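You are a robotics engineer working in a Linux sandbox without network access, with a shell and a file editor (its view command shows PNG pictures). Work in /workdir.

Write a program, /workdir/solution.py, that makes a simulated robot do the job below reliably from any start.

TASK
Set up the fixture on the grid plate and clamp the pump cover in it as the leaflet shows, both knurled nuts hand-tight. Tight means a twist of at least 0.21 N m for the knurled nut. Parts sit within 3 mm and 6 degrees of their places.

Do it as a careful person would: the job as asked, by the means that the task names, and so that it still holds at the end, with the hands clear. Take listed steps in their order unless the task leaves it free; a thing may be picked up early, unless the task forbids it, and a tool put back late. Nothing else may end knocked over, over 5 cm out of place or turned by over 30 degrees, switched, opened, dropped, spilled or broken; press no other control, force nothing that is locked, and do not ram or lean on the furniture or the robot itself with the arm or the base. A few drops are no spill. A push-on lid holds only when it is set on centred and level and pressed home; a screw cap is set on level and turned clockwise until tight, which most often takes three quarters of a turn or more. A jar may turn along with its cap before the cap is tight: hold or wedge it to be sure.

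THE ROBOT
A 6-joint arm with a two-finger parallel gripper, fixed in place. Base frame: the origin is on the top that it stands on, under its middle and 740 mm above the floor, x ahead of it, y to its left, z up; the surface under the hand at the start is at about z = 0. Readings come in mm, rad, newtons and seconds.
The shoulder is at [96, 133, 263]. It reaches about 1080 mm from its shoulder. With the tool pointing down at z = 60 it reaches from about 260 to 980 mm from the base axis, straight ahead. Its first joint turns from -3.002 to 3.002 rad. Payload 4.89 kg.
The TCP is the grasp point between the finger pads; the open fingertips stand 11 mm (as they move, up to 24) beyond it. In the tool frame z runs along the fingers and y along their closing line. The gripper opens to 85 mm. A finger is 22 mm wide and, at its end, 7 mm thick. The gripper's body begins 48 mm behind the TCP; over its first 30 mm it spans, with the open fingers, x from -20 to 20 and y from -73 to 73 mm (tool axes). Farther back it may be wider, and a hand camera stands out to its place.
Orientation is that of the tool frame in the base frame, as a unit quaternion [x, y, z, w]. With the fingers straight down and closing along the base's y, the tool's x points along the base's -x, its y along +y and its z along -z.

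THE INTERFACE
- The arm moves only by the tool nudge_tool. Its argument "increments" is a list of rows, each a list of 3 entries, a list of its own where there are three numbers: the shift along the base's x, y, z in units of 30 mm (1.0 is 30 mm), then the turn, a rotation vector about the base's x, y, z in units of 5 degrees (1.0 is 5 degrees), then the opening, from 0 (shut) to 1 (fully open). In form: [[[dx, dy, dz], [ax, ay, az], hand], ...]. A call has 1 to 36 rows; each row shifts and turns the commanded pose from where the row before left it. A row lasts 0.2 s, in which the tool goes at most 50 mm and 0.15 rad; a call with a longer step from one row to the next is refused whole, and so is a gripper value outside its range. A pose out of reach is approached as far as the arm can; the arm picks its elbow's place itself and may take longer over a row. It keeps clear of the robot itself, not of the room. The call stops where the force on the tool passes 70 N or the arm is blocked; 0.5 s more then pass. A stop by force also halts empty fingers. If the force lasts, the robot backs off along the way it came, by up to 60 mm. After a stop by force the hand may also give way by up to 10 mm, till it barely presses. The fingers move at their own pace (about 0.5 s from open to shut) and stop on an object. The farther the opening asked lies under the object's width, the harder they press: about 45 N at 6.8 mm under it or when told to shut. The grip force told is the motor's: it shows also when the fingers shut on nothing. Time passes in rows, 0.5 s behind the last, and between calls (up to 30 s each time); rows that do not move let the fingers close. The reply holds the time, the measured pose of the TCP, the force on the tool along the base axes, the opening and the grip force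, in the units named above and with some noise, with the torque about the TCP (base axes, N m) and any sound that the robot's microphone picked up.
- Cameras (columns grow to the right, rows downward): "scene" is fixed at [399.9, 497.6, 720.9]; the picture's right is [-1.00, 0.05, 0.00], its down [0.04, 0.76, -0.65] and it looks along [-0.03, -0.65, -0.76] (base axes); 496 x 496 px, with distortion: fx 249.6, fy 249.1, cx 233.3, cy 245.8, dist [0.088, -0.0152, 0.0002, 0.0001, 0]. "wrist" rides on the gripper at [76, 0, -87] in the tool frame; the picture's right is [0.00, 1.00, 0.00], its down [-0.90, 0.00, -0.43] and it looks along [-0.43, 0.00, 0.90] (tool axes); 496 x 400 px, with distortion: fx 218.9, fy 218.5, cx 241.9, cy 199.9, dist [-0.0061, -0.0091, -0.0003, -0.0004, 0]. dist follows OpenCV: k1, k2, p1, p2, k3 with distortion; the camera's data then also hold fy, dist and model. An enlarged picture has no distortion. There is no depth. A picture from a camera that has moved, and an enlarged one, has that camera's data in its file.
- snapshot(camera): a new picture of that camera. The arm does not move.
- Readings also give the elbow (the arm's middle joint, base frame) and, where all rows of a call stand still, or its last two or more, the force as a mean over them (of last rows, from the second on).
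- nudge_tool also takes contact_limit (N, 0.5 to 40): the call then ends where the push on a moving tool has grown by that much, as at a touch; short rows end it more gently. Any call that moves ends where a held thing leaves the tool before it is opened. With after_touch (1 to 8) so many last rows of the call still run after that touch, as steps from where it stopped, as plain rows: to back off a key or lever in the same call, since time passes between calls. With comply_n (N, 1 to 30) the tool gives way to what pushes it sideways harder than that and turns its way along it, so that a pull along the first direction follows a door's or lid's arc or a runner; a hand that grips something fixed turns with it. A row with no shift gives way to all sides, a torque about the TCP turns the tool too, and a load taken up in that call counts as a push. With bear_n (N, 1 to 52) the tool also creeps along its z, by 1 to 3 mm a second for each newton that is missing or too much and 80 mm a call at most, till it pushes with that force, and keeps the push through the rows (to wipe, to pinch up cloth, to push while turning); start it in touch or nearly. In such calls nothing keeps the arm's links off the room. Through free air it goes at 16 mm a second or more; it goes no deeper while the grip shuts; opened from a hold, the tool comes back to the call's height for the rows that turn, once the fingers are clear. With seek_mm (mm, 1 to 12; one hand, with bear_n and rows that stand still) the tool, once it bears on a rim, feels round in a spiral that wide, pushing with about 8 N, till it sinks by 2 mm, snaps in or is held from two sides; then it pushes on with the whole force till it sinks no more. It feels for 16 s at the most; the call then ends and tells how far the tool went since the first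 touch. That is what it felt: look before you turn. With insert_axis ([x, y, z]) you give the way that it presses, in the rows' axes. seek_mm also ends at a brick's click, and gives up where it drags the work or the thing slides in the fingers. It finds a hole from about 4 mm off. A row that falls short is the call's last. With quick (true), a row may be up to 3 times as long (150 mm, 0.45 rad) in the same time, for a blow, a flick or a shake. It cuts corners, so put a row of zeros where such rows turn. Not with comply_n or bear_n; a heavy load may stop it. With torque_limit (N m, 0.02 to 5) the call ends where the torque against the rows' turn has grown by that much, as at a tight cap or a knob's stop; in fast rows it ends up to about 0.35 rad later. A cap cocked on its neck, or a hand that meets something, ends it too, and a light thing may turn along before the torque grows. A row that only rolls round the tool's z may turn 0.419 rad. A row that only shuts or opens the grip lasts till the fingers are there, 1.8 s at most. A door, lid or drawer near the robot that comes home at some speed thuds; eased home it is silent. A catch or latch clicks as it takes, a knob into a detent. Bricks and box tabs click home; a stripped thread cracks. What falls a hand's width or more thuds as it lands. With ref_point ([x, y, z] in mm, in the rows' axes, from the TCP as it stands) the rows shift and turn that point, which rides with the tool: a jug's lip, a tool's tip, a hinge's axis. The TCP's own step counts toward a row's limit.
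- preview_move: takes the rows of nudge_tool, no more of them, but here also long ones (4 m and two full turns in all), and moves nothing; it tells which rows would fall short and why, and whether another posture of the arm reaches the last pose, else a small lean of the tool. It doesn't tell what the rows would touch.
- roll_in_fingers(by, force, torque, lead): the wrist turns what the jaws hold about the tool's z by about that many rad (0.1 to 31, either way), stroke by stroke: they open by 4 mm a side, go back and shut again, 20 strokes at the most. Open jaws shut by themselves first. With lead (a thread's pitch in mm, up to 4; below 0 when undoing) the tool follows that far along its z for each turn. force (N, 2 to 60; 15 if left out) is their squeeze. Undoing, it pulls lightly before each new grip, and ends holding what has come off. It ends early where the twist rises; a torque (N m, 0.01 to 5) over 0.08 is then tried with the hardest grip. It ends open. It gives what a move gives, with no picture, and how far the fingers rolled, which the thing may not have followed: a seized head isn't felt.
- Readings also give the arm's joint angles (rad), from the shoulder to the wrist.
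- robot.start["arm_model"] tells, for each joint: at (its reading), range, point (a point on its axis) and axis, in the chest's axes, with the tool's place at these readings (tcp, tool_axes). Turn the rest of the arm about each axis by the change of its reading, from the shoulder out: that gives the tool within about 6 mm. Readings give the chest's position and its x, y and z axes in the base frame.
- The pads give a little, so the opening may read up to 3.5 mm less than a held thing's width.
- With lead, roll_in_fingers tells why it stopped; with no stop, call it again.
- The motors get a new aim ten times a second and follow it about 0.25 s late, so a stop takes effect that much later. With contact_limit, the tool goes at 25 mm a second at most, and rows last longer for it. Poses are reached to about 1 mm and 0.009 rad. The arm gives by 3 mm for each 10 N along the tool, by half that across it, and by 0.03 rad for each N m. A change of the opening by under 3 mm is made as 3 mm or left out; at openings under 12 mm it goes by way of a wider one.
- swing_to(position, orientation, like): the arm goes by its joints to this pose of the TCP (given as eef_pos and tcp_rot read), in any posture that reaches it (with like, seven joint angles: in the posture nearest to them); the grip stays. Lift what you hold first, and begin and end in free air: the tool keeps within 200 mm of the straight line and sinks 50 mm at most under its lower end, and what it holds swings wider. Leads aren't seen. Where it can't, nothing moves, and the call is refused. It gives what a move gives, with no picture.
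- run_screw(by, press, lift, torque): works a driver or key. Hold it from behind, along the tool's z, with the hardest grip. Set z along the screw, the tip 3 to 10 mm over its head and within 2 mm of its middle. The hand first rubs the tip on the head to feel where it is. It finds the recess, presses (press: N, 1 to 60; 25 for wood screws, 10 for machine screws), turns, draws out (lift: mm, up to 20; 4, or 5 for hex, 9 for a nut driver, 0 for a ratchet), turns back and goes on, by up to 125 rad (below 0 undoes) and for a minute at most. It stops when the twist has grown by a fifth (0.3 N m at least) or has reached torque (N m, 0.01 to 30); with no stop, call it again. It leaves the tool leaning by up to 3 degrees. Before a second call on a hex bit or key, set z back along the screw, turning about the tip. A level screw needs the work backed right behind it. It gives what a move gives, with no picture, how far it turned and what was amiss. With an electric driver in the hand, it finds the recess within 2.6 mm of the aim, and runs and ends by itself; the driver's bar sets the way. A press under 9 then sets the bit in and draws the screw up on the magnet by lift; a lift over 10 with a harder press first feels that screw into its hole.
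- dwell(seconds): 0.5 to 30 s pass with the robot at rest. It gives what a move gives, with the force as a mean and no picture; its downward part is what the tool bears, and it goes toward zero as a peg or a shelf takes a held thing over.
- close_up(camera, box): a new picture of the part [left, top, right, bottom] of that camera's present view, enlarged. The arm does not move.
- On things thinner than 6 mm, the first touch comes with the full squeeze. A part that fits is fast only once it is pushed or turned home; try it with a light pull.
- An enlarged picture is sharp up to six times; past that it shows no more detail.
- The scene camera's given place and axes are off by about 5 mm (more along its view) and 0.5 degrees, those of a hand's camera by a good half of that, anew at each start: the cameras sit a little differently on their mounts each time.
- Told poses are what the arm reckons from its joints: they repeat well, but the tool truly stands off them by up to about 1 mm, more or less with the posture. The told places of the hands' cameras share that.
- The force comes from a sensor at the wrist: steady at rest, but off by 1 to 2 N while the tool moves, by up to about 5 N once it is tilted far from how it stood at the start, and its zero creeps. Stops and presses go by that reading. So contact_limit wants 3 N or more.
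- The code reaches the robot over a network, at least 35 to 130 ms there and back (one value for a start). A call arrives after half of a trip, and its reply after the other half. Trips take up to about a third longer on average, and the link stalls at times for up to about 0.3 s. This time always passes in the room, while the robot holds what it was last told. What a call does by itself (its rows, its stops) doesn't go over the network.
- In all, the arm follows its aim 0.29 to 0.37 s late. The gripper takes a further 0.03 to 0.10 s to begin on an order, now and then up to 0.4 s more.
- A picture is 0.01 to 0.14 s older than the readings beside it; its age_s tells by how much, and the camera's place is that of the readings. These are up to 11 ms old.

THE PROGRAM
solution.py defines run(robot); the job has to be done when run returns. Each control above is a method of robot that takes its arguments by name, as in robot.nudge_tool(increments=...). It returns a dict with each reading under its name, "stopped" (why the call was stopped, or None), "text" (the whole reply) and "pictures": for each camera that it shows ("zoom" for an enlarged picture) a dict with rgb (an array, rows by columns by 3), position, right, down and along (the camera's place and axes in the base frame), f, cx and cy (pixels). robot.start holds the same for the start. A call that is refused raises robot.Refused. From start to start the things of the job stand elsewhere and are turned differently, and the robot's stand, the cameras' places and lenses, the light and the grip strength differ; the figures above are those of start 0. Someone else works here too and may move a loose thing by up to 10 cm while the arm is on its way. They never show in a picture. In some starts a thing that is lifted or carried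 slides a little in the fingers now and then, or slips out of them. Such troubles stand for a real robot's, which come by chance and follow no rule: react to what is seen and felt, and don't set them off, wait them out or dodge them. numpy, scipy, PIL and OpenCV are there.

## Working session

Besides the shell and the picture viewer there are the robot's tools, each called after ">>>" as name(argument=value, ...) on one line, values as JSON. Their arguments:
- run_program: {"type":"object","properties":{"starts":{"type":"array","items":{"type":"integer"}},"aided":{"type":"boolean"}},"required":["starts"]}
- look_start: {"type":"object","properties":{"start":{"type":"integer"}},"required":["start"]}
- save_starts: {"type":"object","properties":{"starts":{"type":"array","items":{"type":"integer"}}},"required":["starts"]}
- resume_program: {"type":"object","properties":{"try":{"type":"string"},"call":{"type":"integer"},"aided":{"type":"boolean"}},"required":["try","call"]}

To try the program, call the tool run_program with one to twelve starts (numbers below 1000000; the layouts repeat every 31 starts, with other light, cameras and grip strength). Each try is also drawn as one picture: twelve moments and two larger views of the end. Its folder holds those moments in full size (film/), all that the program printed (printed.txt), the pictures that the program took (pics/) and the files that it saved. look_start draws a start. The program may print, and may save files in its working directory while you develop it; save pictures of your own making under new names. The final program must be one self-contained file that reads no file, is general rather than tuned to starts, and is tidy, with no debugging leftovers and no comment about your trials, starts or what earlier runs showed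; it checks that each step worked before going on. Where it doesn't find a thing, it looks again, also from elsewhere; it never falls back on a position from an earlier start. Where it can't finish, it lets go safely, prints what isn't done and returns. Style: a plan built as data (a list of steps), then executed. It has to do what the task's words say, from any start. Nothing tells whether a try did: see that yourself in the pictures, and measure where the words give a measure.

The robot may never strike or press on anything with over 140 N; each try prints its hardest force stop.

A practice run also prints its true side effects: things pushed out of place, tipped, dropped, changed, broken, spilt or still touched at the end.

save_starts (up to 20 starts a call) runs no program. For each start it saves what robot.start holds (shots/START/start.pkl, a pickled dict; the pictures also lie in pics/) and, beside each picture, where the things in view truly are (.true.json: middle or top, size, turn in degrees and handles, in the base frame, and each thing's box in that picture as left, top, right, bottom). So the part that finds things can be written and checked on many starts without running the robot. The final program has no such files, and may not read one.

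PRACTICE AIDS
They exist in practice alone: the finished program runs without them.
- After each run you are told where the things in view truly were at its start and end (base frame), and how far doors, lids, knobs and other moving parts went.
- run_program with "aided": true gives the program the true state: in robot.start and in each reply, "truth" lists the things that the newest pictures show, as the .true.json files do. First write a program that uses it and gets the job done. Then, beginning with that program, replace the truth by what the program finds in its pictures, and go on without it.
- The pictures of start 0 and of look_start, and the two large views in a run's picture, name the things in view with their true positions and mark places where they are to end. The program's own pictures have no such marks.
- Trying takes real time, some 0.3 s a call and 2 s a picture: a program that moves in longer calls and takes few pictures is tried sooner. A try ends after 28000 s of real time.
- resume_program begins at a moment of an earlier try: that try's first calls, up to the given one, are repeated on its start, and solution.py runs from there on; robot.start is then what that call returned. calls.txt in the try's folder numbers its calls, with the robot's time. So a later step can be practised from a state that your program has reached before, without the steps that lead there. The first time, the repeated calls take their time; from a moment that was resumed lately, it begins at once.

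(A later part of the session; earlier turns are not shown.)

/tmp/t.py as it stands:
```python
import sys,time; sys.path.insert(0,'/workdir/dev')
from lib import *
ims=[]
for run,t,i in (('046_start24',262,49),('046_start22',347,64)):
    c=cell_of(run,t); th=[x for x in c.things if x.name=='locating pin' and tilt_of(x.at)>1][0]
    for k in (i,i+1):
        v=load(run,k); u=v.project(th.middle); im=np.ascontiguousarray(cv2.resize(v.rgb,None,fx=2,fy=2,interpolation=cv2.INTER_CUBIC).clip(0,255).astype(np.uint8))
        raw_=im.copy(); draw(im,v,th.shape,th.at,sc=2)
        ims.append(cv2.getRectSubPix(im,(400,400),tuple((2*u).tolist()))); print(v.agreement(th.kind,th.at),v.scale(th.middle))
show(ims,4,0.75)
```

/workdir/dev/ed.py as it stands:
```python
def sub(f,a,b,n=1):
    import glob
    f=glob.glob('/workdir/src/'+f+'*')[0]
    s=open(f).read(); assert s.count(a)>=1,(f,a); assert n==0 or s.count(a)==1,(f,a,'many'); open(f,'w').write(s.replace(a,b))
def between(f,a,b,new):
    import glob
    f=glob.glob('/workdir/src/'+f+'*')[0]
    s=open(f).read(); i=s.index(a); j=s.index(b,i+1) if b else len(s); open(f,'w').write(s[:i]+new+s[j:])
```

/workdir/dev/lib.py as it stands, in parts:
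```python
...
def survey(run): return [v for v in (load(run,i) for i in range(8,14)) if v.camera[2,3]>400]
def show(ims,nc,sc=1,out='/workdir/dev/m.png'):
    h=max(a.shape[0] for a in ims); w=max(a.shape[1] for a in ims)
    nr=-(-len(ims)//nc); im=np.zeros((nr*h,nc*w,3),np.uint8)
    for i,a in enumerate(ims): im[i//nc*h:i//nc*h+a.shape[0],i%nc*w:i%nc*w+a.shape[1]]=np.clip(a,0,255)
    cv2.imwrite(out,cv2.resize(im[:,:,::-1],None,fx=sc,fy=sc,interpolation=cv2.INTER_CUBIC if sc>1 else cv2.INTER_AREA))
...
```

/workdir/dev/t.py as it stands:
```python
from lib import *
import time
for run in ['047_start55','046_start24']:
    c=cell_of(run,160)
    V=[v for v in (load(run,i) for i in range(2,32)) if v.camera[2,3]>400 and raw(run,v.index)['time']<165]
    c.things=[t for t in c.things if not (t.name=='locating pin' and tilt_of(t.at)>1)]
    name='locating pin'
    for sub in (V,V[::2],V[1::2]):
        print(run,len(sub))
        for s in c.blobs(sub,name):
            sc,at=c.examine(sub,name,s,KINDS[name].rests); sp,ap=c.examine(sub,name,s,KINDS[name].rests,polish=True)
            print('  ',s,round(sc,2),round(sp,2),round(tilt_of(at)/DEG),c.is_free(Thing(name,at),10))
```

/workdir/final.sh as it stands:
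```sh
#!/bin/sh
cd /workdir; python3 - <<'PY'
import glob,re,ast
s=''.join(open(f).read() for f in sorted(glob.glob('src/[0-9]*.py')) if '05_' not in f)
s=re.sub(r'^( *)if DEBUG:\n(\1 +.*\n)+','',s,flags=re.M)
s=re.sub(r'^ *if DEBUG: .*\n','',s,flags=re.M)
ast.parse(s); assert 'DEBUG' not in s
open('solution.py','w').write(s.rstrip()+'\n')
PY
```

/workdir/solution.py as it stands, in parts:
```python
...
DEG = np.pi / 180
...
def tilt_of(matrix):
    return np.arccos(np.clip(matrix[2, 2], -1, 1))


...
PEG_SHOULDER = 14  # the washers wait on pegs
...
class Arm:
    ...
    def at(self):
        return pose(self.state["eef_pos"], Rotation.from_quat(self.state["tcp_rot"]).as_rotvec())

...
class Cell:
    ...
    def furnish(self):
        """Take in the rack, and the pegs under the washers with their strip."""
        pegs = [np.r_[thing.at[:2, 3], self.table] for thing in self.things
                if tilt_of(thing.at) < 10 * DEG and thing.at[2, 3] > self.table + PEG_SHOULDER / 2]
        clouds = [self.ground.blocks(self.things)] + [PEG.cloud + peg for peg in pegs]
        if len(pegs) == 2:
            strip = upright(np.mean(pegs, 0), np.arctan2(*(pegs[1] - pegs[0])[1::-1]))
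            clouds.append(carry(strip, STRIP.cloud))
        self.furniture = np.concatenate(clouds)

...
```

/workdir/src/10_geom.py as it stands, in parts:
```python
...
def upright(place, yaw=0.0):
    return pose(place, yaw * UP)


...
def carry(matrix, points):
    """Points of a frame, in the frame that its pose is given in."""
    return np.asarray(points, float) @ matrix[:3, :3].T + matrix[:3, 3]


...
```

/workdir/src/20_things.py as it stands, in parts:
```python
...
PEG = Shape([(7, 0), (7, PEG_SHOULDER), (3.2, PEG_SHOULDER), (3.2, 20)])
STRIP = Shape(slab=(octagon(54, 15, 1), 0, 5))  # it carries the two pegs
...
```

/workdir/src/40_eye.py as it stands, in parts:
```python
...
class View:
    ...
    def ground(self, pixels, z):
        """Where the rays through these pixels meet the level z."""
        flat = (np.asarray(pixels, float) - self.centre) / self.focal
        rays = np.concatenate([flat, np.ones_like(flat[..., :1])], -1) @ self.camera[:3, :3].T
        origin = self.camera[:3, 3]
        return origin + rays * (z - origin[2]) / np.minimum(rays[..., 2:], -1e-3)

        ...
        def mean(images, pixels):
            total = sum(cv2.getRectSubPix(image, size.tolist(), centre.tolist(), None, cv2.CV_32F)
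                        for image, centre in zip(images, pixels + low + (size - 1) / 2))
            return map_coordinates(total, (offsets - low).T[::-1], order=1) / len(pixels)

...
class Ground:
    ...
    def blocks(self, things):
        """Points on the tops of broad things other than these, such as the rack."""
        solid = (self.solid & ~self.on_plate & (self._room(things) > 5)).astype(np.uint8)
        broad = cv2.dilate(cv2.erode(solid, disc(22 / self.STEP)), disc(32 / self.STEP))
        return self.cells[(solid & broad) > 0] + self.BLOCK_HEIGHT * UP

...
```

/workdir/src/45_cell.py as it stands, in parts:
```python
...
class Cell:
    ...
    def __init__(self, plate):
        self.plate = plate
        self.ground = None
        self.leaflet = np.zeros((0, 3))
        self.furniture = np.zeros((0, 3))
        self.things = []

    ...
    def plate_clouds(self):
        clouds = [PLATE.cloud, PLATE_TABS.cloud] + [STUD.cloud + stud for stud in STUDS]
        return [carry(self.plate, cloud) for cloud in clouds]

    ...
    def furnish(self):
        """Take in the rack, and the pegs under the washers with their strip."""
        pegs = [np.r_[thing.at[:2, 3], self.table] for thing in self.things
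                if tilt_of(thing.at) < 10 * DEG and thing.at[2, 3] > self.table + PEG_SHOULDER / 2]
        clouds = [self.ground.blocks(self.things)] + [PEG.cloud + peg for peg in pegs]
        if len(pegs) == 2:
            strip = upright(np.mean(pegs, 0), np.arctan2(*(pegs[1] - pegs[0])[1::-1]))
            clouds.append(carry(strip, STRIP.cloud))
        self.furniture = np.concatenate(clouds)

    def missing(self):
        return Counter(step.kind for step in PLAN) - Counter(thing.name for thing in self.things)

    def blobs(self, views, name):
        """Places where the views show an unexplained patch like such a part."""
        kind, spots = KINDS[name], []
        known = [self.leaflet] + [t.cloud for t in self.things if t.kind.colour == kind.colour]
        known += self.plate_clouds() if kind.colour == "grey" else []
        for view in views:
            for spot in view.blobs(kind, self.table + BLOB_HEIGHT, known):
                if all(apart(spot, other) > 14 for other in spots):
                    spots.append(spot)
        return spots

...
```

```bash
cd /workdir/dev && cat > e.py <<'E'
from ed import *
sub('45','''        self.leaflet = np.zeros((0, 3))
        self.furniture = np.zeros((0, 3))
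''','''        self.leaflet = self.strip = self.furniture = np.zeros((0, 3))
''')
between('45','        clouds = [self.ground.blocks(self.things)]','\n    def missing','''        if len(pegs) == 2:
            along = np.arctan2(*(pegs[1] - pegs[0])[1::-1])
            self.strip = carry(upright(np.mean(pegs, 0), along), STRIP.cloud)
        self.furniture = np.concatenate([self.ground.blocks(self.things), self.strip]
                                        + [PEG.cloud + peg for peg in pegs])
''')
sub('45','''        known += self.plate_clouds() if kind.colour == "grey" else []
''','''        known += {"grey": self.plate_clouds(), "brass": [self.strip]}.get(kind.colour, [])
''')
E
python3 e.py && sed -i 's/^    name=.locating pin.$/    name="locating pin"; c.strip=np.zeros((0,3)); c.furnish()/' t.py && python3 t.py
```

```text
047_start55 18
   [ 709.74 -337.23   13.76] 0.58 0.62 90 True
   [ 782.01 -343.26   13.76] 0.54 0.54 101 True
047_start55 9
   [ 708.88 -338.77   13.76] 0.62 0.64 90 True
047_start55 9
   [ 709.74 -337.23   13.76] 0.62 0.63 90 True
   [ 782.01 -343.26   13.76] 0.6 0.6 91 True
046_start24 18
   [ 737.81 -128.71   13.76] 0.59 0.59 100 False
   [ 773.21 -163.9    13.76] 0.46 0.46 83 False
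   [ 808.33 -184.44   13.76] 0.59 0.59 98 True
   [ 709.82 -338.17   13.76] 0.57 0.6 90 True
   [ 796.23 -198.24   13.76] 0.59 0.59 97 True
   [ 778.9  -349.7    13.76] 0.56 0.56 101 True
   [ 749.69 -160.06   13.76] 0.53 0.54 90 True
   [ 766.86 -142.31   13.76] 0.48 0.53 90 True
   [ 788.28 -164.39   13.76] 0.52 0.53 81 False
   [ 773.14 -183.89   13.76] 0.45 0.45 90 False
046_start24 9
   [ 737.81 -128.71   13.76] 0.73 0.86 15 False
   [ 773.21 -163.9    13.76] 0.53 0.54 87 False
   [ 808.33 -184.44   13.76] 0.55 0.59 89 False
   [ 708.18 -339.68   13.76] 0.62 0.65 90 True
   [ 749.69 -160.06   13.76] 0.55 0.55 90 False
   [ 766.86 -142.31   13.76] 0.48 0.48 88 False
   [ 796.58 -193.7    13.76] 0.56 0.57 14 True
   [ 788.28 -164.39   13.76] 0.52 0.53 85 False
   [ 773.14 -183.89   13.76] 0.53 0.56 90 False
046_start24 9
   [ 761.14 -160.67   13.76] 0.62 0.66 0 False
   [ 709.82 -338.17   13.76] 0.57 0.61 90 True
   [ 735.7  -133.73   13.76] 0.66 0.67 7 False
   [ 796.23 -198.24   13.76] 0.57 0.6 90 True
   [ 778.9  -349.7    13.76] 0.6 0.6 91 True
   [ 763.01 -134.62   13.76] 0.65 0.66 9 False
   [ 801.24 -184.08   13.76] 0.57 0.57 107 False
   [ 771.82 -178.27   13.76] 0.39 0.39 95 False
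```

```bash
cd /workdir/dev && cat > e.py <<'E'
from ed import *
sub('45','''                if tilt_of(thing.at) < 10 * DEG and thing.at[2, 3] > self.table + PEG_SHOULDER / 2]''','''                if thing.name == "thick washer" and thing.at[2, 3] > self.table + PEG_SHOULDER - 2]''')
E
python3 e.py && python3 t.py && cd .. && sh final.sh && awk 'length>100' solution.py | wc -l && (python3 -m pyflakes solution.py 2>&1 | head -5); md5sum solution.py; wc -l solution.py
```

```text
047_start55 18
   [ 709.74 -337.23   13.76] 0.58 0.62 90 True
   [ 782.01 -343.26   13.76] 0.54 0.54 101 True
047_start55 9
   [ 708.88 -338.77   13.76] 0.62 0.64 90 True
047_start55 9
   [ 709.74 -337.23   13.76] 0.62 0.63 90 True
   [ 782.01 -343.26   13.76] 0.6 0.6 91 True
046_start24 18
   [ 709.82 -338.17   13.76] 0.57 0.6 90 True
   [ 778.9  -349.7    13.76] 0.56 0.56 101 True
046_start24 9
   [ 708.18 -339.68   13.76] 0.62 0.65 90 True
046_start24 9
   [ 709.82 -338.17   13.76] 0.57 0.61 90 True
   [ 778.9  -349.7    13.76] 0.6 0.6 91 True
0
python3.13: No module named pyflakes
9ae8306852bc43c086acb0a446f8a409  solution.py
1930 solution.py
```

>>> run_program(starts=[26,27,28,29,30])

```text
start 26: the program ran to its end; ended at 1229 s after 945 calls; force stops 1, the hardest at 70 N; side effects: none; picture: runs/048_start26/film.png
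truly, at the start (base frame, mm): rest pad middle [858.0, -197.0, 14.0], turned 162.0 degrees; locating pin middle [748.0, -128.0, 20.0], turned 86.0 degrees; locating pin middle [556.0, -262.0, 20.0], turned 110.0 degrees; heel post middle [712.0, -262.0, 10.0], turned -119.0 degrees; heel post middle [762.0, -233.0, 10.0], turned 54.0 degrees; datum ball middle [696.0, -303.0, 25.0], turned -142.0 degrees; pump cover middle [315.0, 31.0, 17.0], turned 114.0 degrees; clamp strap middle [544.0, 128.0, 6.0], turned 65.0 degrees; thick washer middle [788.0, -110.0, 17.0], turned 135.0 degrees; clamp strap middle [721.0, 69.0, 6.0], turned 44.0 degrees; thick washer middle [753.0, -74.0, 17.0], turned 135.0 degrees; knurled nut middle [706.0, -39.0, 9.0], turned 81.0 degrees; knurled nut middle [397.0, 115.0, 9.0], turned 80.0 degrees; leaflet middle [441.0, -353.0, 133.0], turned 139.0 degrees
truly, at the end (base frame, mm): rest pad middle [601.0, -49.0, 22.0], turned 146.0 degrees; rest pad middle [601.0, -163.0, 22.0], turned -166.0 degrees; locating pin middle [657.0, -106.0, 28.0], turned -35.0 degrees; locating pin middle [544.0, -106.0, 28.0], turned 124.0 degrees; heel post middle [684.0, -196.0, 41.0], turned -77.0 degrees; heel post middle [516.0, -21.0, 34.0], turned 101.0 degrees; datum ball middle [696.0, -303.0, 25.0], turned -142.0 degrees; pump cover middle [412.0, -171.0, 17.0], turned -127.0 degrees; clamp strap middle [387.0, -61.0, 6.0], turned 81.0 degrees; thick washer middle [788.0, -110.0, 17.0], turned 135.0 degrees; clamp strap middle [876.0, -104.0, 6.0], turned -23.0 degrees; thick washer middle [753.0, -74.0, 17.0], turned 135.0 degrees; knurled nut middle [706.0, -39.0, 9.0], turned 81.0 degrees; knurled nut middle [397.0, 115.0, 9.0],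 turned 80.0 degrees; leaflet middle [431.0, -366.0, 133.0], turned 143.0 degrees
pump cover: stopped in row 2: the held thing left the tool; the commanded pose is now the measured one
heel post: stopped in row 3: the held thing left the tool; the commanded pose is now the measured one
clamp strap: it is not seen in its seat
pump cover: it has left its seat
clamp strap: it has left its seat
pump cover: it was not found
rest pad: it has left its seat
locating pin: it has left its seat
heel post: it has left its seat
rest pad: it was not found
rest pad: the fingers did not close on it
pump cover: the fingers did not close on it
pump cover: the fingers did not close on it
pump cover: the fingers did not close on it
pump cover: the fingers did not close on it
Stopped: the pump cover gives too much trouble
Not done: press the pump cover at (0, 0)
Not done: fit the heel post at (-120, 0)
Not done: fit the clamp strap at (-86, 0)
Not done: fit the clamp strap at (86, 0)
Not done: fit the thick washer at (-80, 0)
Not done: fit the thick washer at (80, 0)
Not done: screw the knurled nut at (-80, 0)
Not done: screw the knurled nut at (80, 0)
Not done: fit the datum ball at (120, -40)

start 27: the program ran to its end; ended at 906 s after 537 calls; force stops 0; side effects: none; picture: runs/048_start27/film.png
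truly, at the start (base frame, mm): rest pad middle [936.0, -305.0, 14.0], turned 30.0 degrees; rest pad middle [831.0, -95.0, 14.0], turned -2.0 degrees; locating pin middle [575.0, -300.0, 20.0], turned 125.0 degrees; locating pin middle [651.0, -392.0, 20.0], turned -178.0 degrees; heel post middle [947.0, -486.0, 26.0], turned 51.0 degrees; heel post middle [678.0, -353.0, 26.0], turned 115.0 degrees; datum ball middle [895.0, -262.0, 25.0], turned 176.0 degrees; pump cover middle [455.0, 20.0, 17.0], turned 140.0 degrees; clamp strap middle [436.0, -181.0, 6.0], turned 110.0 degrees; clamp strap middle [603.0, -38.0, 6.0], turned 134.0 degrees; knurled nut middle [681.0, -6.0, 9.0], turned 159.0 degrees; knurled nut middle [320.0, -98.0, 9.0], turned 105.0 degrees
truly, at the end (base frame, mm): rest pad middle [601.0, -120.0, 22.0], turned 171.0 degrees; locating pin middle [545.0, -177.0, 28.0], turned 148.0 degrees; locating pin middle [658.0, -177.0, 28.0], turned -159.0 degrees; heel post middle [516.0, -92.0, 34.0], turned 52.0 degrees; heel post middle [686.0, -262.0, 34.0], turned 151.0 degrees; datum ball middle [544.0, -64.0, 33.0], turned -109.0 degrees; pump cover middle [602.0, -177.0, 53.0], turned 135.0 degrees; clamp strap middle [541.0, -116.0, 56.0], turned 135.0 degrees; clamp strap middle [661.0, -238.0, 56.0], turned -45.0 degrees; thick washer middle [658.0, -234.0, 65.0], turned 128.0 degrees; knurled nut middle [658.0, -233.0, 77.0], turned 138.0 degrees; knurled nut middle [544.0, -120.0, 77.0], turned 109.0 degrees; leaflet middle [372.0, -366.0, 133.0], turned 131.0 degrees
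rest pad: stopped in row 16: the held thing left the tool; the commanded pose is now the measured one
The fixture is set up and the cover is clamped.

start 28: the program ran to its end; ended at 846 s after 474 calls; force stops 0; side effects: none; picture: runs/048_start28/film.png
truly, at the start (base frame, mm): rest pad middle [583.0, -306.0, 14.0], turned 172.0 degrees; rest pad middle [702.0, -346.0, 14.0], turned -66.0 degrees; locating pin middle [713.0, -71.0, 20.0], turned 51.0 degrees; locating pin middle [898.0, -260.0, 20.0], turned 176.0 degrees; heel post middle [931.0, -334.0, 26.0], turned 159.0 degrees; heel post middle [833.0, -133.0, 26.0], turned 51.0 degrees; datum ball middle [690.0, -124.0, 25.0], turned 64.0 degrees; pump cover middle [299.0, -33.0, 17.0], turned 151.0 degrees; clamp strap middle [569.0, 110.0, 6.0], turned -1.0 degrees; thick washer middle [788.0, -180.0, 17.0], turned 135.0 degrees; clamp strap middle [388.0, -135.0, 6.0], turned -32.0 degrees; thick washer middle [753.0, -145.0, 17.0], turned 135.0 degrees; knurled nut middle [451.0, -34.0, 9.0], turned -92.0 degrees; knurled nut middle [734.0, -190.0, 9.0], turned -59.0 degrees; leaflet middle [396.0, -390.0, 133.0], turned 131.0 degrees
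truly, at the end (base frame, mm): rest pad middle [601.0, -120.0, 22.0], turned -61.0 degrees; locating pin middle [544.0, -176.0, 28.0], turned 40.0 degrees; locating pin middle [658.0, -177.0, 28.0], turned -169.0 degrees; heel post middle [516.0, -92.0, 34.0], turned 150.0 degrees; heel post middle [686.0, -262.0, 34.0], turned 25.0 degrees; datum ball middle [544.0, -64.0, 33.0], turned 93.0 degrees; pump cover middle [601.0, -177.0, 53.0], turned 134.0 degrees; clamp strap middle [540.0, -116.0, 56.0], turned 135.0 degrees; clamp strap middle [661.0, -237.0, 56.0], turned -45.0 degrees; thick washer middle [658.0, -233.0, 65.0], turned 121.0 degrees; knurled nut middle [544.0, -120.0, 77.0], turned -94.0 degrees; knurled nut middle [658.0, -233.0, 77.0], turned -84.0 degrees; leaflet middle [396.0, -390.0, 133.0], turned 131.0 degrees
The fixture is set up and the cover is clamped.

start 29: the program ran to its end; ended at 821 s after 441 calls; force stops 0; side effects: none; picture: runs/048_start29/film.png
truly, at the start (base frame, mm): rest pad middle [541.0, -291.0, 14.0], turned -153.0 degrees; rest pad middle [745.0, -467.0, 14.0], turned -169.0 degrees; locating pin middle [821.0, -553.0, 20.0], turned -127.0 degrees; locating pin middle [607.0, -565.0, 20.0], turned 33.0 degrees; heel post middle [795.0, -119.0, 26.0], turned -44.0 degrees; heel post middle [499.0, -243.0, 26.0], turned -141.0 degrees; datum ball middle [917.0, -385.0, 25.0], turned -27.0 degrees; pump cover middle [376.0, 32.0, 17.0], turned -38.0 degrees; clamp strap middle [658.0, 45.0, 6.0], turned 161.0 degrees; clamp strap middle [490.0, 96.0, 6.0], turned 21.0 degrees; knurled nut middle [396.0, -149.0, 9.0], turned -80.0 degrees; knurled nut middle [700.0, -130.0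, 9.0], turned -136.0 degrees; leaflet middle [330.0, -332.0, 133.0], turned 137.0 degrees
truly, at the end (base frame, mm): rest pad middle [601.0, -120.0, 22.0], turned -169.0 degrees; locating pin middle [657.0, -177.0, 28.0], turned -81.0 degrees; locating pin middle [544.0, -176.0, 28.0], turned 35.0 degrees; heel post middle [686.0, -261.0, 34.0], turned 1.0 degrees; heel post middle [516.0, -92.0, 34.0], turned -139.0 degrees; datum ball middle [545.0, -63.0, 33.0], turned -113.0 degrees; pump cover middle [601.0, -177.0, 53.0], turned -46.0 degrees; clamp strap middle [662.0, -238.0, 56.0], turned -45.0 degrees; clamp strap middle [540.0, -116.0, 56.0], turned 135.0 degrees; thick washer middle [657.0, -234.0, 65.0], turned 122.0 degrees; knurled nut middle [544.0, -120.0, 77.0], turned -58.0 degrees; knurled nut middle [658.0, -233.0, 77.0], turned -160.0 degrees; leaflet middle [330.0, -332.0, 133.0], turned 137.0 degrees
The fixture is set up and the cover is clamped.

start 30: the program ran to its end; ended at 868 s after 459 calls; force stops 0; side effects: none; picture: runs/048_start30/film.png
truly, at the start (base frame, mm): rest pad middle [822.0, -206.0, 14.0], turned 177.0 degrees; locating pin middle [907.0, -149.0, 20.0], turned 28.0 degrees; locating pin middle [718.0, -103.0, 20.0], turned 83.0 degrees; heel post middle [639.0, -324.0, 26.0], turned -21.0 degrees; heel post middle [918.0, -250.0, 26.0], turned -150.0 degrees; datum ball middle [787.0, -174.0, 25.0], turned -131.0 degrees; pump cover middle [344.0, 58.0, 17.0], turned -121.0 degrees; clamp strap middle [627.0, 42.0, 6.0], turned 134.0 degrees; thick washer middle [825.0, -146.0, 17.0], turned 136.0 degrees; clamp strap middle [604.0, 151.0, 6.0], turned 123.0 degrees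; thick washer middle [788.0, -110.0, 17.0], turned 135.0 degrees; knurled nut middle [539.0, 59.0, 9.0], turned 41.0 degrees; knurled nut middle [468.0, -133.0, 9.0], turned 176.0 degrees; leaflet middle [451.0, -395.0, 133.0], turned 142.0 degrees
truly, at the end (base frame, mm): rest pad middle [637.0, -85.0, 22.0], turned 56.0 degrees; locating pin middle [693.0, -142.0, 28.0], turned 33.0 degrees; locating pin middle [580.0, -142.0, 28.0], turned 80.0 degrees; heel post middle [721.0, -226.0, 34.0], turned 46.0 degrees; heel post middle [551.0, -56.0, 34.0], turned 130.0 degrees; datum ball middle [580.0, -28.0, 33.0], turned -122.0 degrees; pump cover middle [637.0, -142.0, 53.0], turned 135.0 degrees; clamp strap middle [698.0, -202.0, 56.0], turned -45.0 degrees; clamp strap middle [576.0, -81.0, 56.0], turned 135.0 degrees; thick washer middle [693.0, -198.0, 65.0], turned 107.0 degrees; knurled nut middle [580.0, -85.0, 77.0], turned 26.0 degrees; knurled nut middle [693.0, -198.0, 77.0], turned 169.0 degrees; leaflet middle [451.0, -395.0, 133.0], turned 142.0 degrees
The fixture is set up and the cover is clamped.
```

```bash
cd /workdir && ls runs/048_start26 runs/048_start26/film; ls runs/048_start26/pics | wc -l; ls runs/048_start26/pics | head -5; wc -l runs/048_start26/calls.txt; head -c 1200 runs/048_start26/calls.txt; grep -n -i -E 'stop|force' runs/048_start26/calls.txt | cut -c1-200 | head -30
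```

```text
runs/048_start26:
calls.txt
film
film.png
pics
printed.txt
solution.py

runs/048_start26/film:
00_0s.png
01_34s.png
02_70s.png
03_142s.png
04_209s.png
05_289s.png
06_398s.png
07_554s.png
08_723s.png
09_891s.png
10_1061s.png
11_1229s.png
392
000_scene.json
000_scene.png
000_wrist.json
000_wrist.png
004_zoom.json
945 runs/048_start26/calls.txt
1 1.2 s nudge_tool
2 1.3 s preview_move
3 4.1 s nudge_tool
4 4.3 s close_up
5 6.0 s nudge_tool
6 6.1 s close_up
7 6.3 s preview_move
8 6.5 s preview_move
9 9.4 s nudge_tool
10 9.6 s close_up
11 9.7 s preview_move
12 9.9 s preview_move
13 12.1 s nudge_tool
14 12.2 s close_up
15 12.4 s preview_move
16 12.5 s preview_move
17 14.7 s nudge_tool
18 14.8 s close_up
19 15.0 s preview_move
20 15.1 s preview_move
21 17.3 s nudge_tool
22 17.5 s close_up
23 17.6 s preview_move
24 17.8 s preview_move
25 20.1 s nudge_tool
26 20.3 s close_up
27 20.4 s preview_move
28 20.5 s preview_move
29 22.8 s nudge_tool
30 22.9 s close_up
31 23.0 s preview_move
32 23.2 s preview_move
33 25.4 s nudge_tool
34 25.5 s close_up
35 25.7 s preview_move
36 25.8 s preview_move
37 28.0 s nudge_tool
38 28.2 s close_up
39 28.3 s preview_move
40 28.5 s preview_move
41 30.7 s nudge_tool
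42 30.8 s close_up
43 31.0 s preview_move
44 31.3 s preview_move
45 33.6 s nudge_tool
46 33.7 s close_up
47 33.9 s preview_move
48 34.0 s preview_move
49 36.2 s nudge_tool
50 36.4 s close_up
51 36.6 s preview_move
52 36.7 s preview_move
53 38.9 s nudge_tool
54 39.0 s close_up
55 39.2 s preview_move
56 39.3 s preview_move
57 41.5 s nudge_too
```

View /workdir/runs/048_start26/film.png

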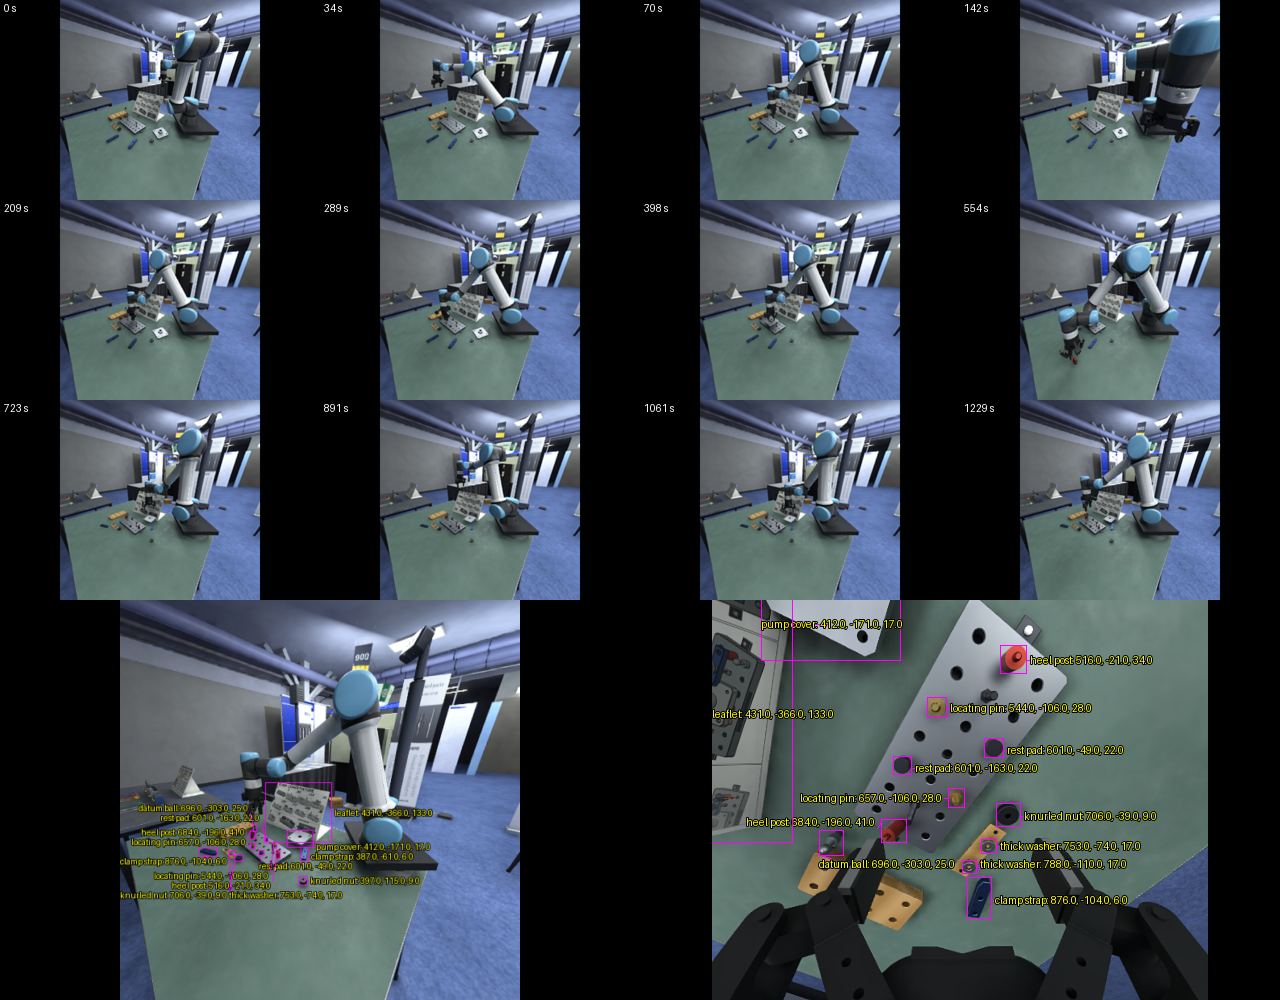

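```bash
cd /workdir && python3 - <<'E'
import re,glob,os
L=[l.split() for l in open('runs/048_start26/calls.txt')]
print(' '.join(f"{l[0]}@{float(l[1]):.0f}" for l in L if l[3]=='close_up' and 330<float(l[1])<760))
print([ ' '.join(l) for l in L if len(l)>4][:10])
print(sorted(os.listdir('runs/048_start26/pics'))[-4:])
E
```

```text
296@338 299@343 307@351 311@356 315@359 319@364 323@369 331@374 335@381 340@390 347@402 373@414 376@418 384@426 388@430 392@433 396@437 400@441 425@452 428@456 439@473 443@477 447@480 451@484 458@491 461@494 466@503 472@528 488@536 491@540 502@557 506@562 510@564 514@569 520@575 523@579 527@584 533@593 540@600 544@604 548@610 553@619 559@625 562@628 566@633 571@642 576@646 580@651 584@654 588@659 592@668 596@672 600@677 605@680 609@684 613@688 617@693 621@725 625@730 629@732 633@736 637@758
[]
['995_zoom.json', '995_zoom.png', '999_zoom.json', '999_zoom.png']
```

```bash
cd /workdir && cat > dev/pm.py <<'E'
import sys,glob,json,cv2,numpy as np
d=sys.argv[1]; a,b,nc,sc=int(sys.argv[2]),int(sys.argv[3]),int(sys.argv[4]),float(sys.argv[5])
L=[l.split() for l in open(d+'/calls.txt')]; C=[l for l in L if l[3]=='close_up']
F=sorted(glob.glob(d+'/pics/*_zoom.png'),key=lambda f:int(f.split('/')[-1].split('_')[0]))
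print(len(C),len(F))
ims=[]
for l,f in zip(C,F):
    if a<=float(l[1])<=b:
        im=cv2.imread(f); cv2.putText(im,f"{l[0]} @{float(l[1]):.0f}",(5,34),0,1.2,(0,255,255),3); ims.append(im)
h=max(x.shape[0] for x in ims); w=max(x.shape[1] for x in ims); nr=-(-len(ims)//nc); m=np.zeros((nr*h,nc*w,3),np.uint8)
for i,x in enumerate(ims): m[i//nc*h:i//nc*h+x.shape[0],i%nc*w:i%nc*w+x.shape[1]]=x
cv2.imwrite('dev/m.png',cv2.resize(m,None,fx=sc,fy=sc,interpolation=cv2.INTER_AREA))
E
python3 dev/pm.py runs/048_start26 520 735 6 0.5
```

```text
194 194
```

View /workdir/dev/m.png

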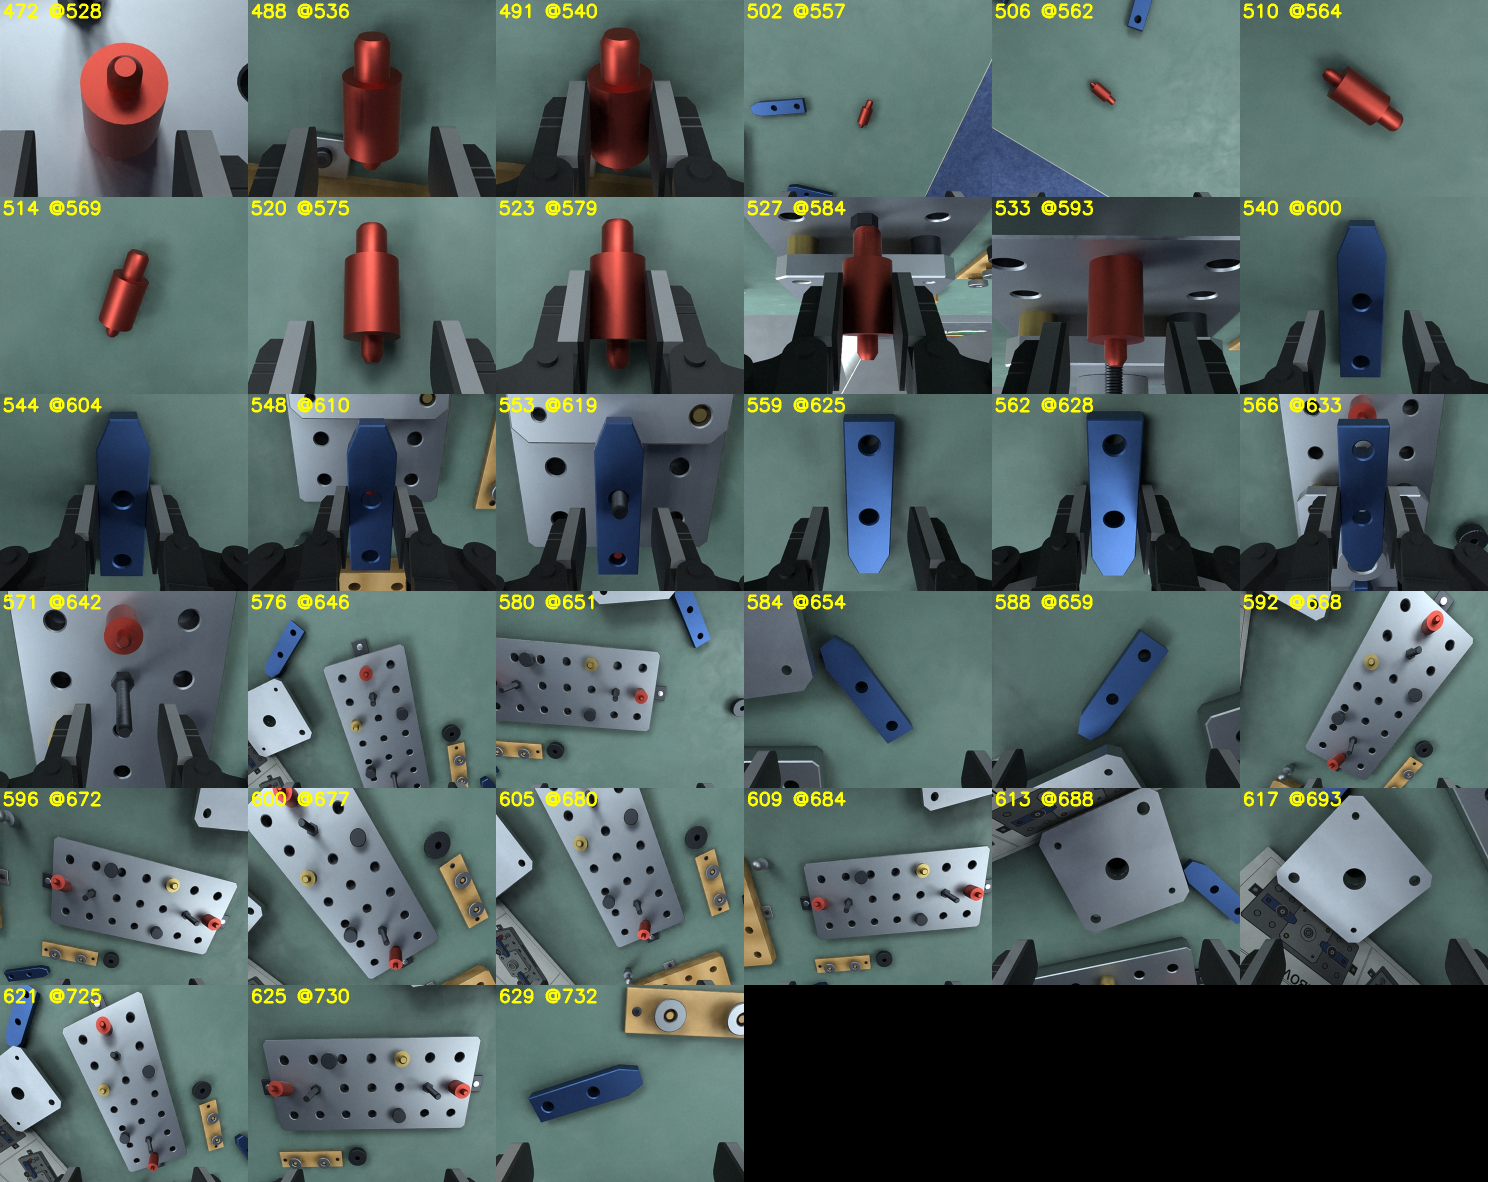

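```bash
cd /workdir && sed -n 545,573p runs/048_start26/calls.txt | tr '\n' ';'; echo; cp solution.py dev/final_9ae8.py; cat > solution.py <<'E'
import numpy as np
def tr(s):
    for t in s.get('truth') or []:
        if abs(t['centre'][0]-600)<130 and abs(t['centre'][1]+106)<130: print('  ',t['name'],t['centre'],t['yaw'],t['tilt'],t.get('foot_top_z'))
def run(robot):
    s=robot.start
    print({k:s.get(k) for k in ('time','eef_pos','contact_force','opening','stopped')}); print(s.get('text','')[-500:])
    tr(s)
    s=robot.snapshot(camera='scene'); tr(s)
    s=robot.snapshot(camera='wrist'); tr(s)
E
python3 dev/pm.py runs/048_start26 215 475 7 0.43
```

```text
545 605.0 s preview_move;546 606.0 s nudge_tool;547 609.8 s nudge_tool;548 609.9 s close_up;549 611.5 s nudge_tool;550 615.9 s nudge_tool;551 617.1 s nudge_tool;552 618.5 s nudge_tool;553 618.6 s close_up;554 619.0 s preview_move;555 619.2 s preview_move;556 620.2 s nudge_tool;557 623.0 s nudge_tool;558 624.5 s nudge_tool;559 624.6 s close_up;560 626.6 s nudge_tool;561 628.2 s nudge_tool;562 628.3 s close_up;563 628.8 s preview_move;564 630.0 s nudge_tool;565 632.8 s nudge_tool;566 632.9 s close_up;567 634.5 s nudge_tool;568 639.1 s nudge_tool;569 640.8 s nudge_tool;570 642.2 s nudge_tool;571 642.4 s close_up;572 644.4 s nudge_tool;573 644.5 s preview_move;
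194 194
```

View /workdir/dev/m.png

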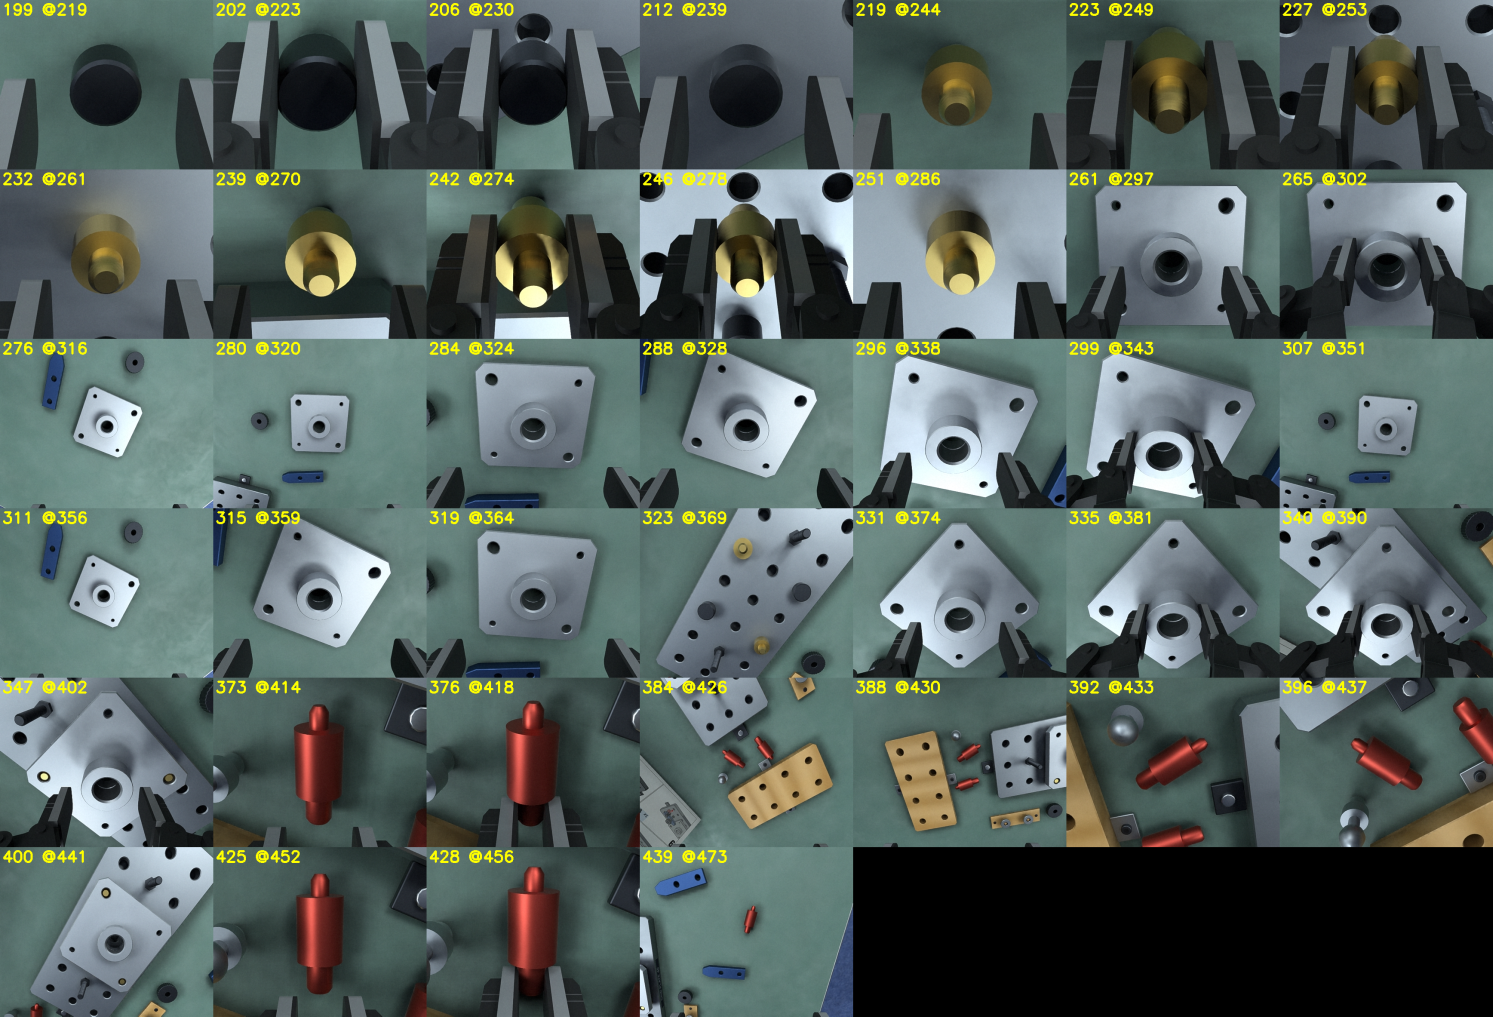

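>>> resume_program(try="048_start26", call=568, aided=true)

```text
start 26: the program ran to its end; ended at 640 s after 2 calls; force stops 0; side effects: fixture strap is still touched; picture: runs/049_start26/film.png
truly, at the start (base frame, mm): rest pad middle [858.0, -197.0, 14.0], turned 162.0 degrees; locating pin middle [748.0, -128.0, 20.0], turned 86.0 degrees; locating pin middle [556.0, -262.0, 20.0], turned 110.0 degrees; heel post middle [712.0, -262.0, 10.0], turned -119.0 degrees; heel post middle [762.0, -233.0, 10.0], turned 54.0 degrees; datum ball middle [696.0, -303.0, 25.0], turned -142.0 degrees; pump cover middle [315.0, 31.0, 17.0], turned 114.0 degrees; clamp strap middle [544.0, 128.0, 6.0], turned 65.0 degrees; thick washer middle [788.0, -110.0, 17.0], turned 135.0 degrees; clamp strap middle [721.0, 69.0, 6.0], turned 44.0 degrees; thick washer middle [753.0, -74.0, 17.0], turned 135.0 degrees; knurled nut middle [706.0, -39.0, 9.0], turned 81.0 degrees; knurled nut middle [397.0, 115.0, 9.0], turned 80.0 degrees; leaflet middle [441.0, -353.0, 133.0], turned 139.0 degrees
truly, at the end (base frame, mm): rest pad middle [601.0, -49.0, 22.0], turned 154.0 degrees; locating pin middle [544.0, -106.0, 28.0], turned 120.0 degrees; heel post middle [516.0, -21.0, 34.0], turned 79.0 degrees; datum ball middle [696.0, -303.0, 25.0], turned -142.0 degrees; pump cover middle [601.0, -106.0, 53.0], turned 135.0 degrees; clamp strap middle [540.0, -45.0, 56.0], turned 135.0 degrees; thick washer middle [788.0, -110.0, 17.0], turned 135.0 degrees; clamp strap middle [662.0, -167.0, 56.0], turned -45.0 degrees; thick washer middle [753.0, -74.0, 17.0], turned 135.0 degrees; knurled nut middle [706.0, -39.0, 9.0], turned 81.0 degrees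; knurled nut middle [397.0, 115.0, 9.0], turned 80.0 degrees; leaflet middle [441.0, -353.0, 133.0], turned 139.0 degrees
{'time': 639.1, 'eef_pos': [539.4, -45.2, 76.6], 'contact_force': [-0.3, -0.6, -2.1], 'opening': 24.0, 'stopped': "stopped in row 18: the force on the tool changed by as much as was asked; the commanded pose now lies on the row's line, as far along as the tool got"}
2]
contact_force: [-0.3, -0.6, -2.1]
ft_torque: [0.1, -0.02, 0.02]
opening: 24.0
finger_force: 24.9
joint angles: [-0.379, 0.391, 0.0, 2.218, 2.613, 1.566, 0.401]
elbow: [213.2, -52.8, 655.9]
joints allow a turn about the tool's z of: [2.618, -3.316]
chest position: [-0.0, -0.0, 263.0]
chest axes: [[1.0, 0.0, 0.0], [0.0, 1.0, 0.0], [0.0, 0.0, 1.0]]
stopped in row 18: the force on the tool changed by as much as was asked; the commanded pose now lies on the row's line, as far along as the tool got
   rest pad [601.0, -163.0, 22.0] 140.0 0 [8.0, 36.0]
   locating pin [658.0, -106.0, 28.0] 88.0 0 [8.0, 48.0]
   locating pin [544.0, -106.0, 28.0] 120.0 0 [8.0, 48.0]
   heel post [686.0, -191.0, 34.0] 174.0 0 [8.0, 59.0]
   heel post [516.0, -21.0, 34.0] 79.0 0 [8.0, 59.0]
   pump cover [601.0, -106.0, 53.0] 135.0 0 [36.0, 70.0]
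   clamp strap [540.0, -45.0, 56.0] 135.0 0 [50.0, 62.0]
   clamp strap [662.0, -167.0, 56.0] -45.0 0 [50.0, 62.0]
   knurled nut [706.0, -39.0, 9.0] 81.0 0 [0.0, 18.0]
   rest pad [601.0, -163.0, 22.0] 140.0 0 [8.0, 36.0]
   locating pin [658.0, -106.0, 28.0] 88.0 0 [8.0, 48.0]
   locating pin [544.0, -106.0, 28.0] 120.0 0 [8.0, 48.0]
   heel post [686.0, -191.0, 34.0] 174.0 0 [8.0, 59.0]
   heel post [516.0, -21.0, 34.0] 79.0 0 [8.0, 59.0]
   pump cover [601.0, -106.0, 53.0] 135.0 0 [36.0, 70.0]
   clamp strap [540.0, -45.0, 56.0] 135.0 0 [50.0, 62.0]
   clamp strap [662.0, -167.0, 56.0] -45.0 0 [50.0, 62.0]
   knurled nut [706.0, -39.0, 9.0] 81.0 0 [0.0, 18.0]
   rest pad [601.0, -49.0, 22.0] 154.0 0 [8.0, 36.0]
   locating pin [544.0, -106.0, 28.0] 120.0 0 [8.0, 48.0]
   heel post [516.0, -21.0, 34.0] 79.0 0 [8.0, 59.0]
   pump cover [601.0, -106.0, 53.0] 135.0 0 [36.0, 70.0]
   clamp strap [540.0, -45.0, 56.0] 135.0 0 [50.0, 62.0]
   clamp strap [662.0, -167.0, 56.0] -45.0 0 [50.0, 62.0]
   knurled nut [706.0, -39.0, 9.0] 81.0 0 [0.0, 18.0]
```

```bash
cd /workdir && cat > solution.py <<'E'
import numpy as np
def tr(s):
    print('   ',' | '.join(f"{t['name'][-4:]} {[int(x) for x in t['centre']]} y{t['yaw']:.0f} t{t['tilt']}" for t in s.get('truth') or [] if t['name'] in('rest pad','locating pin','pump cover','clamp strap','heel post')))
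def rd(s): print({k:s.get(k) for k in ('time','eef_pos','contact_force','opening','stopped')}, [l for l in s['text'].split('\n') if 'sound' in l or 'heard' in l])
def run(robot):
    s=robot.nudge_tool(increments=[[[0,0,0],[0,0,0],32/85]]); rd(s); tr(s)
    s=robot.snapshot(camera='scene'); tr(s)
    s=robot.nudge_tool(increments=[[[0,0,0.3],[0,0,0],32/85]]*3); rd(s)
    s=robot.snapshot(camera='scene'); tr(s)
E
```

```text
(no output)
```

>>> resume_program(try="048_start26", call=568, aided=true)

```text
start 26: the program ran to its end; ended at 643 s after 4 calls; force stops 1, the hardest at 70 N; side effects: none; picture: runs/050_start26/film.png
truly, at the start (base frame, mm): rest pad middle [858.0, -197.0, 14.0], turned 162.0 degrees; locating pin middle [748.0, -128.0, 20.0], turned 86.0 degrees; locating pin middle [556.0, -262.0, 20.0], turned 110.0 degrees; heel post middle [712.0, -262.0, 10.0], turned -119.0 degrees; heel post middle [762.0, -233.0, 10.0], turned 54.0 degrees; datum ball middle [696.0, -303.0, 25.0], turned -142.0 degrees; pump cover middle [315.0, 31.0, 17.0], turned 114.0 degrees; clamp strap middle [544.0, 128.0, 6.0], turned 65.0 degrees; thick washer middle [788.0, -110.0, 17.0], turned 135.0 degrees; clamp strap middle [721.0, 69.0, 6.0], turned 44.0 degrees; thick washer middle [753.0, -74.0, 17.0], turned 135.0 degrees; knurled nut middle [706.0, -39.0, 9.0], turned 81.0 degrees; knurled nut middle [397.0, 115.0, 9.0], turned 80.0 degrees; leaflet middle [441.0, -353.0, 133.0], turned 139.0 degrees
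truly, at the end (base frame, mm): rest pad middle [601.0, -49.0, 22.0], turned 146.0 degrees; rest pad middle [605.0, -173.0, 22.0], turned -162.0 degrees; locating pin middle [544.0, -106.0, 28.0], turned 124.0 degrees; heel post middle [684.0, -196.0, 41.0], turned -77.0 degrees; heel post middle [516.0, -21.0, 34.0], turned 101.0 degrees; datum ball middle [696.0, -303.0, 25.0], turned -142.0 degrees; pump cover middle [412.0, -171.0, 17.0], turned -127.0 degrees; clamp strap middle [387.0, -61.0, 6.0], turned 81.0 degrees; thick washer middle [788.0, -110.0, 17.0], turned 135.0 degrees; clamp strap middle [876.0, -104.0, 6.0], turned -23.0 degrees; thick washer middle [753.0, -74.0, 17.0], turned 135.0 degrees; knurled nut middle [706.0, -39.0, 9.0], turned 81.0 degrees; knurled nut middle [397.0, 115.0, 9.0], turned 80.0 degrees; leaflet middle [431.0, -366.0, 133.0], turned 143.0 degrees
{'time': 640.8, 'eef_pos': [539.3, -44.9, 76.5], 'contact_force': [-0.4, -0.4, -0.4], 'opening': 31.6, 'stopped': 'stopped in row 1: the force on the tool passed its limit at 70 N (the readings are from after the stop); the commanded pose is now the measured one'} ['heard: thud']
     pad [601, -49, 22] y146 t0 |  pin [544, -106, 28] y124 t0 | post [516, -21, 34] y101 t0 | over [526, -164, 31] y-131 t153 | trap [387, -62, 7] y82 t178 | trap [855, -134, 27] y-17 t103
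     pad [601, -49, 22] y146 t0 |  pin [544, -106, 28] y124 t0 | post [684, -196, 41] y-77 t15 | post [516, -21, 34] y101 t0 | over [521, -165, 23] y-132 t164 | trap [387, -61, 6] y81 t180 | trap [873, -110, 11] y-22 t11
{'time': 642.5, 'eef_pos': [539.3, -44.9, 103.6], 'contact_force': [-0.4, -0.1, -1.0], 'opening': 31.6, 'stopped': None} []
     pad [601, -49, 22] y146 t0 |  pin [544, -106, 28] y124 t0 | post [684, -196, 41] y-77 t15 | post [516, -21, 34] y101 t0 | over [412, -171, 17] y-127 t180 | trap [387, -61, 6] y81 t180 | trap [876, -104, 6] y-23 t0
```

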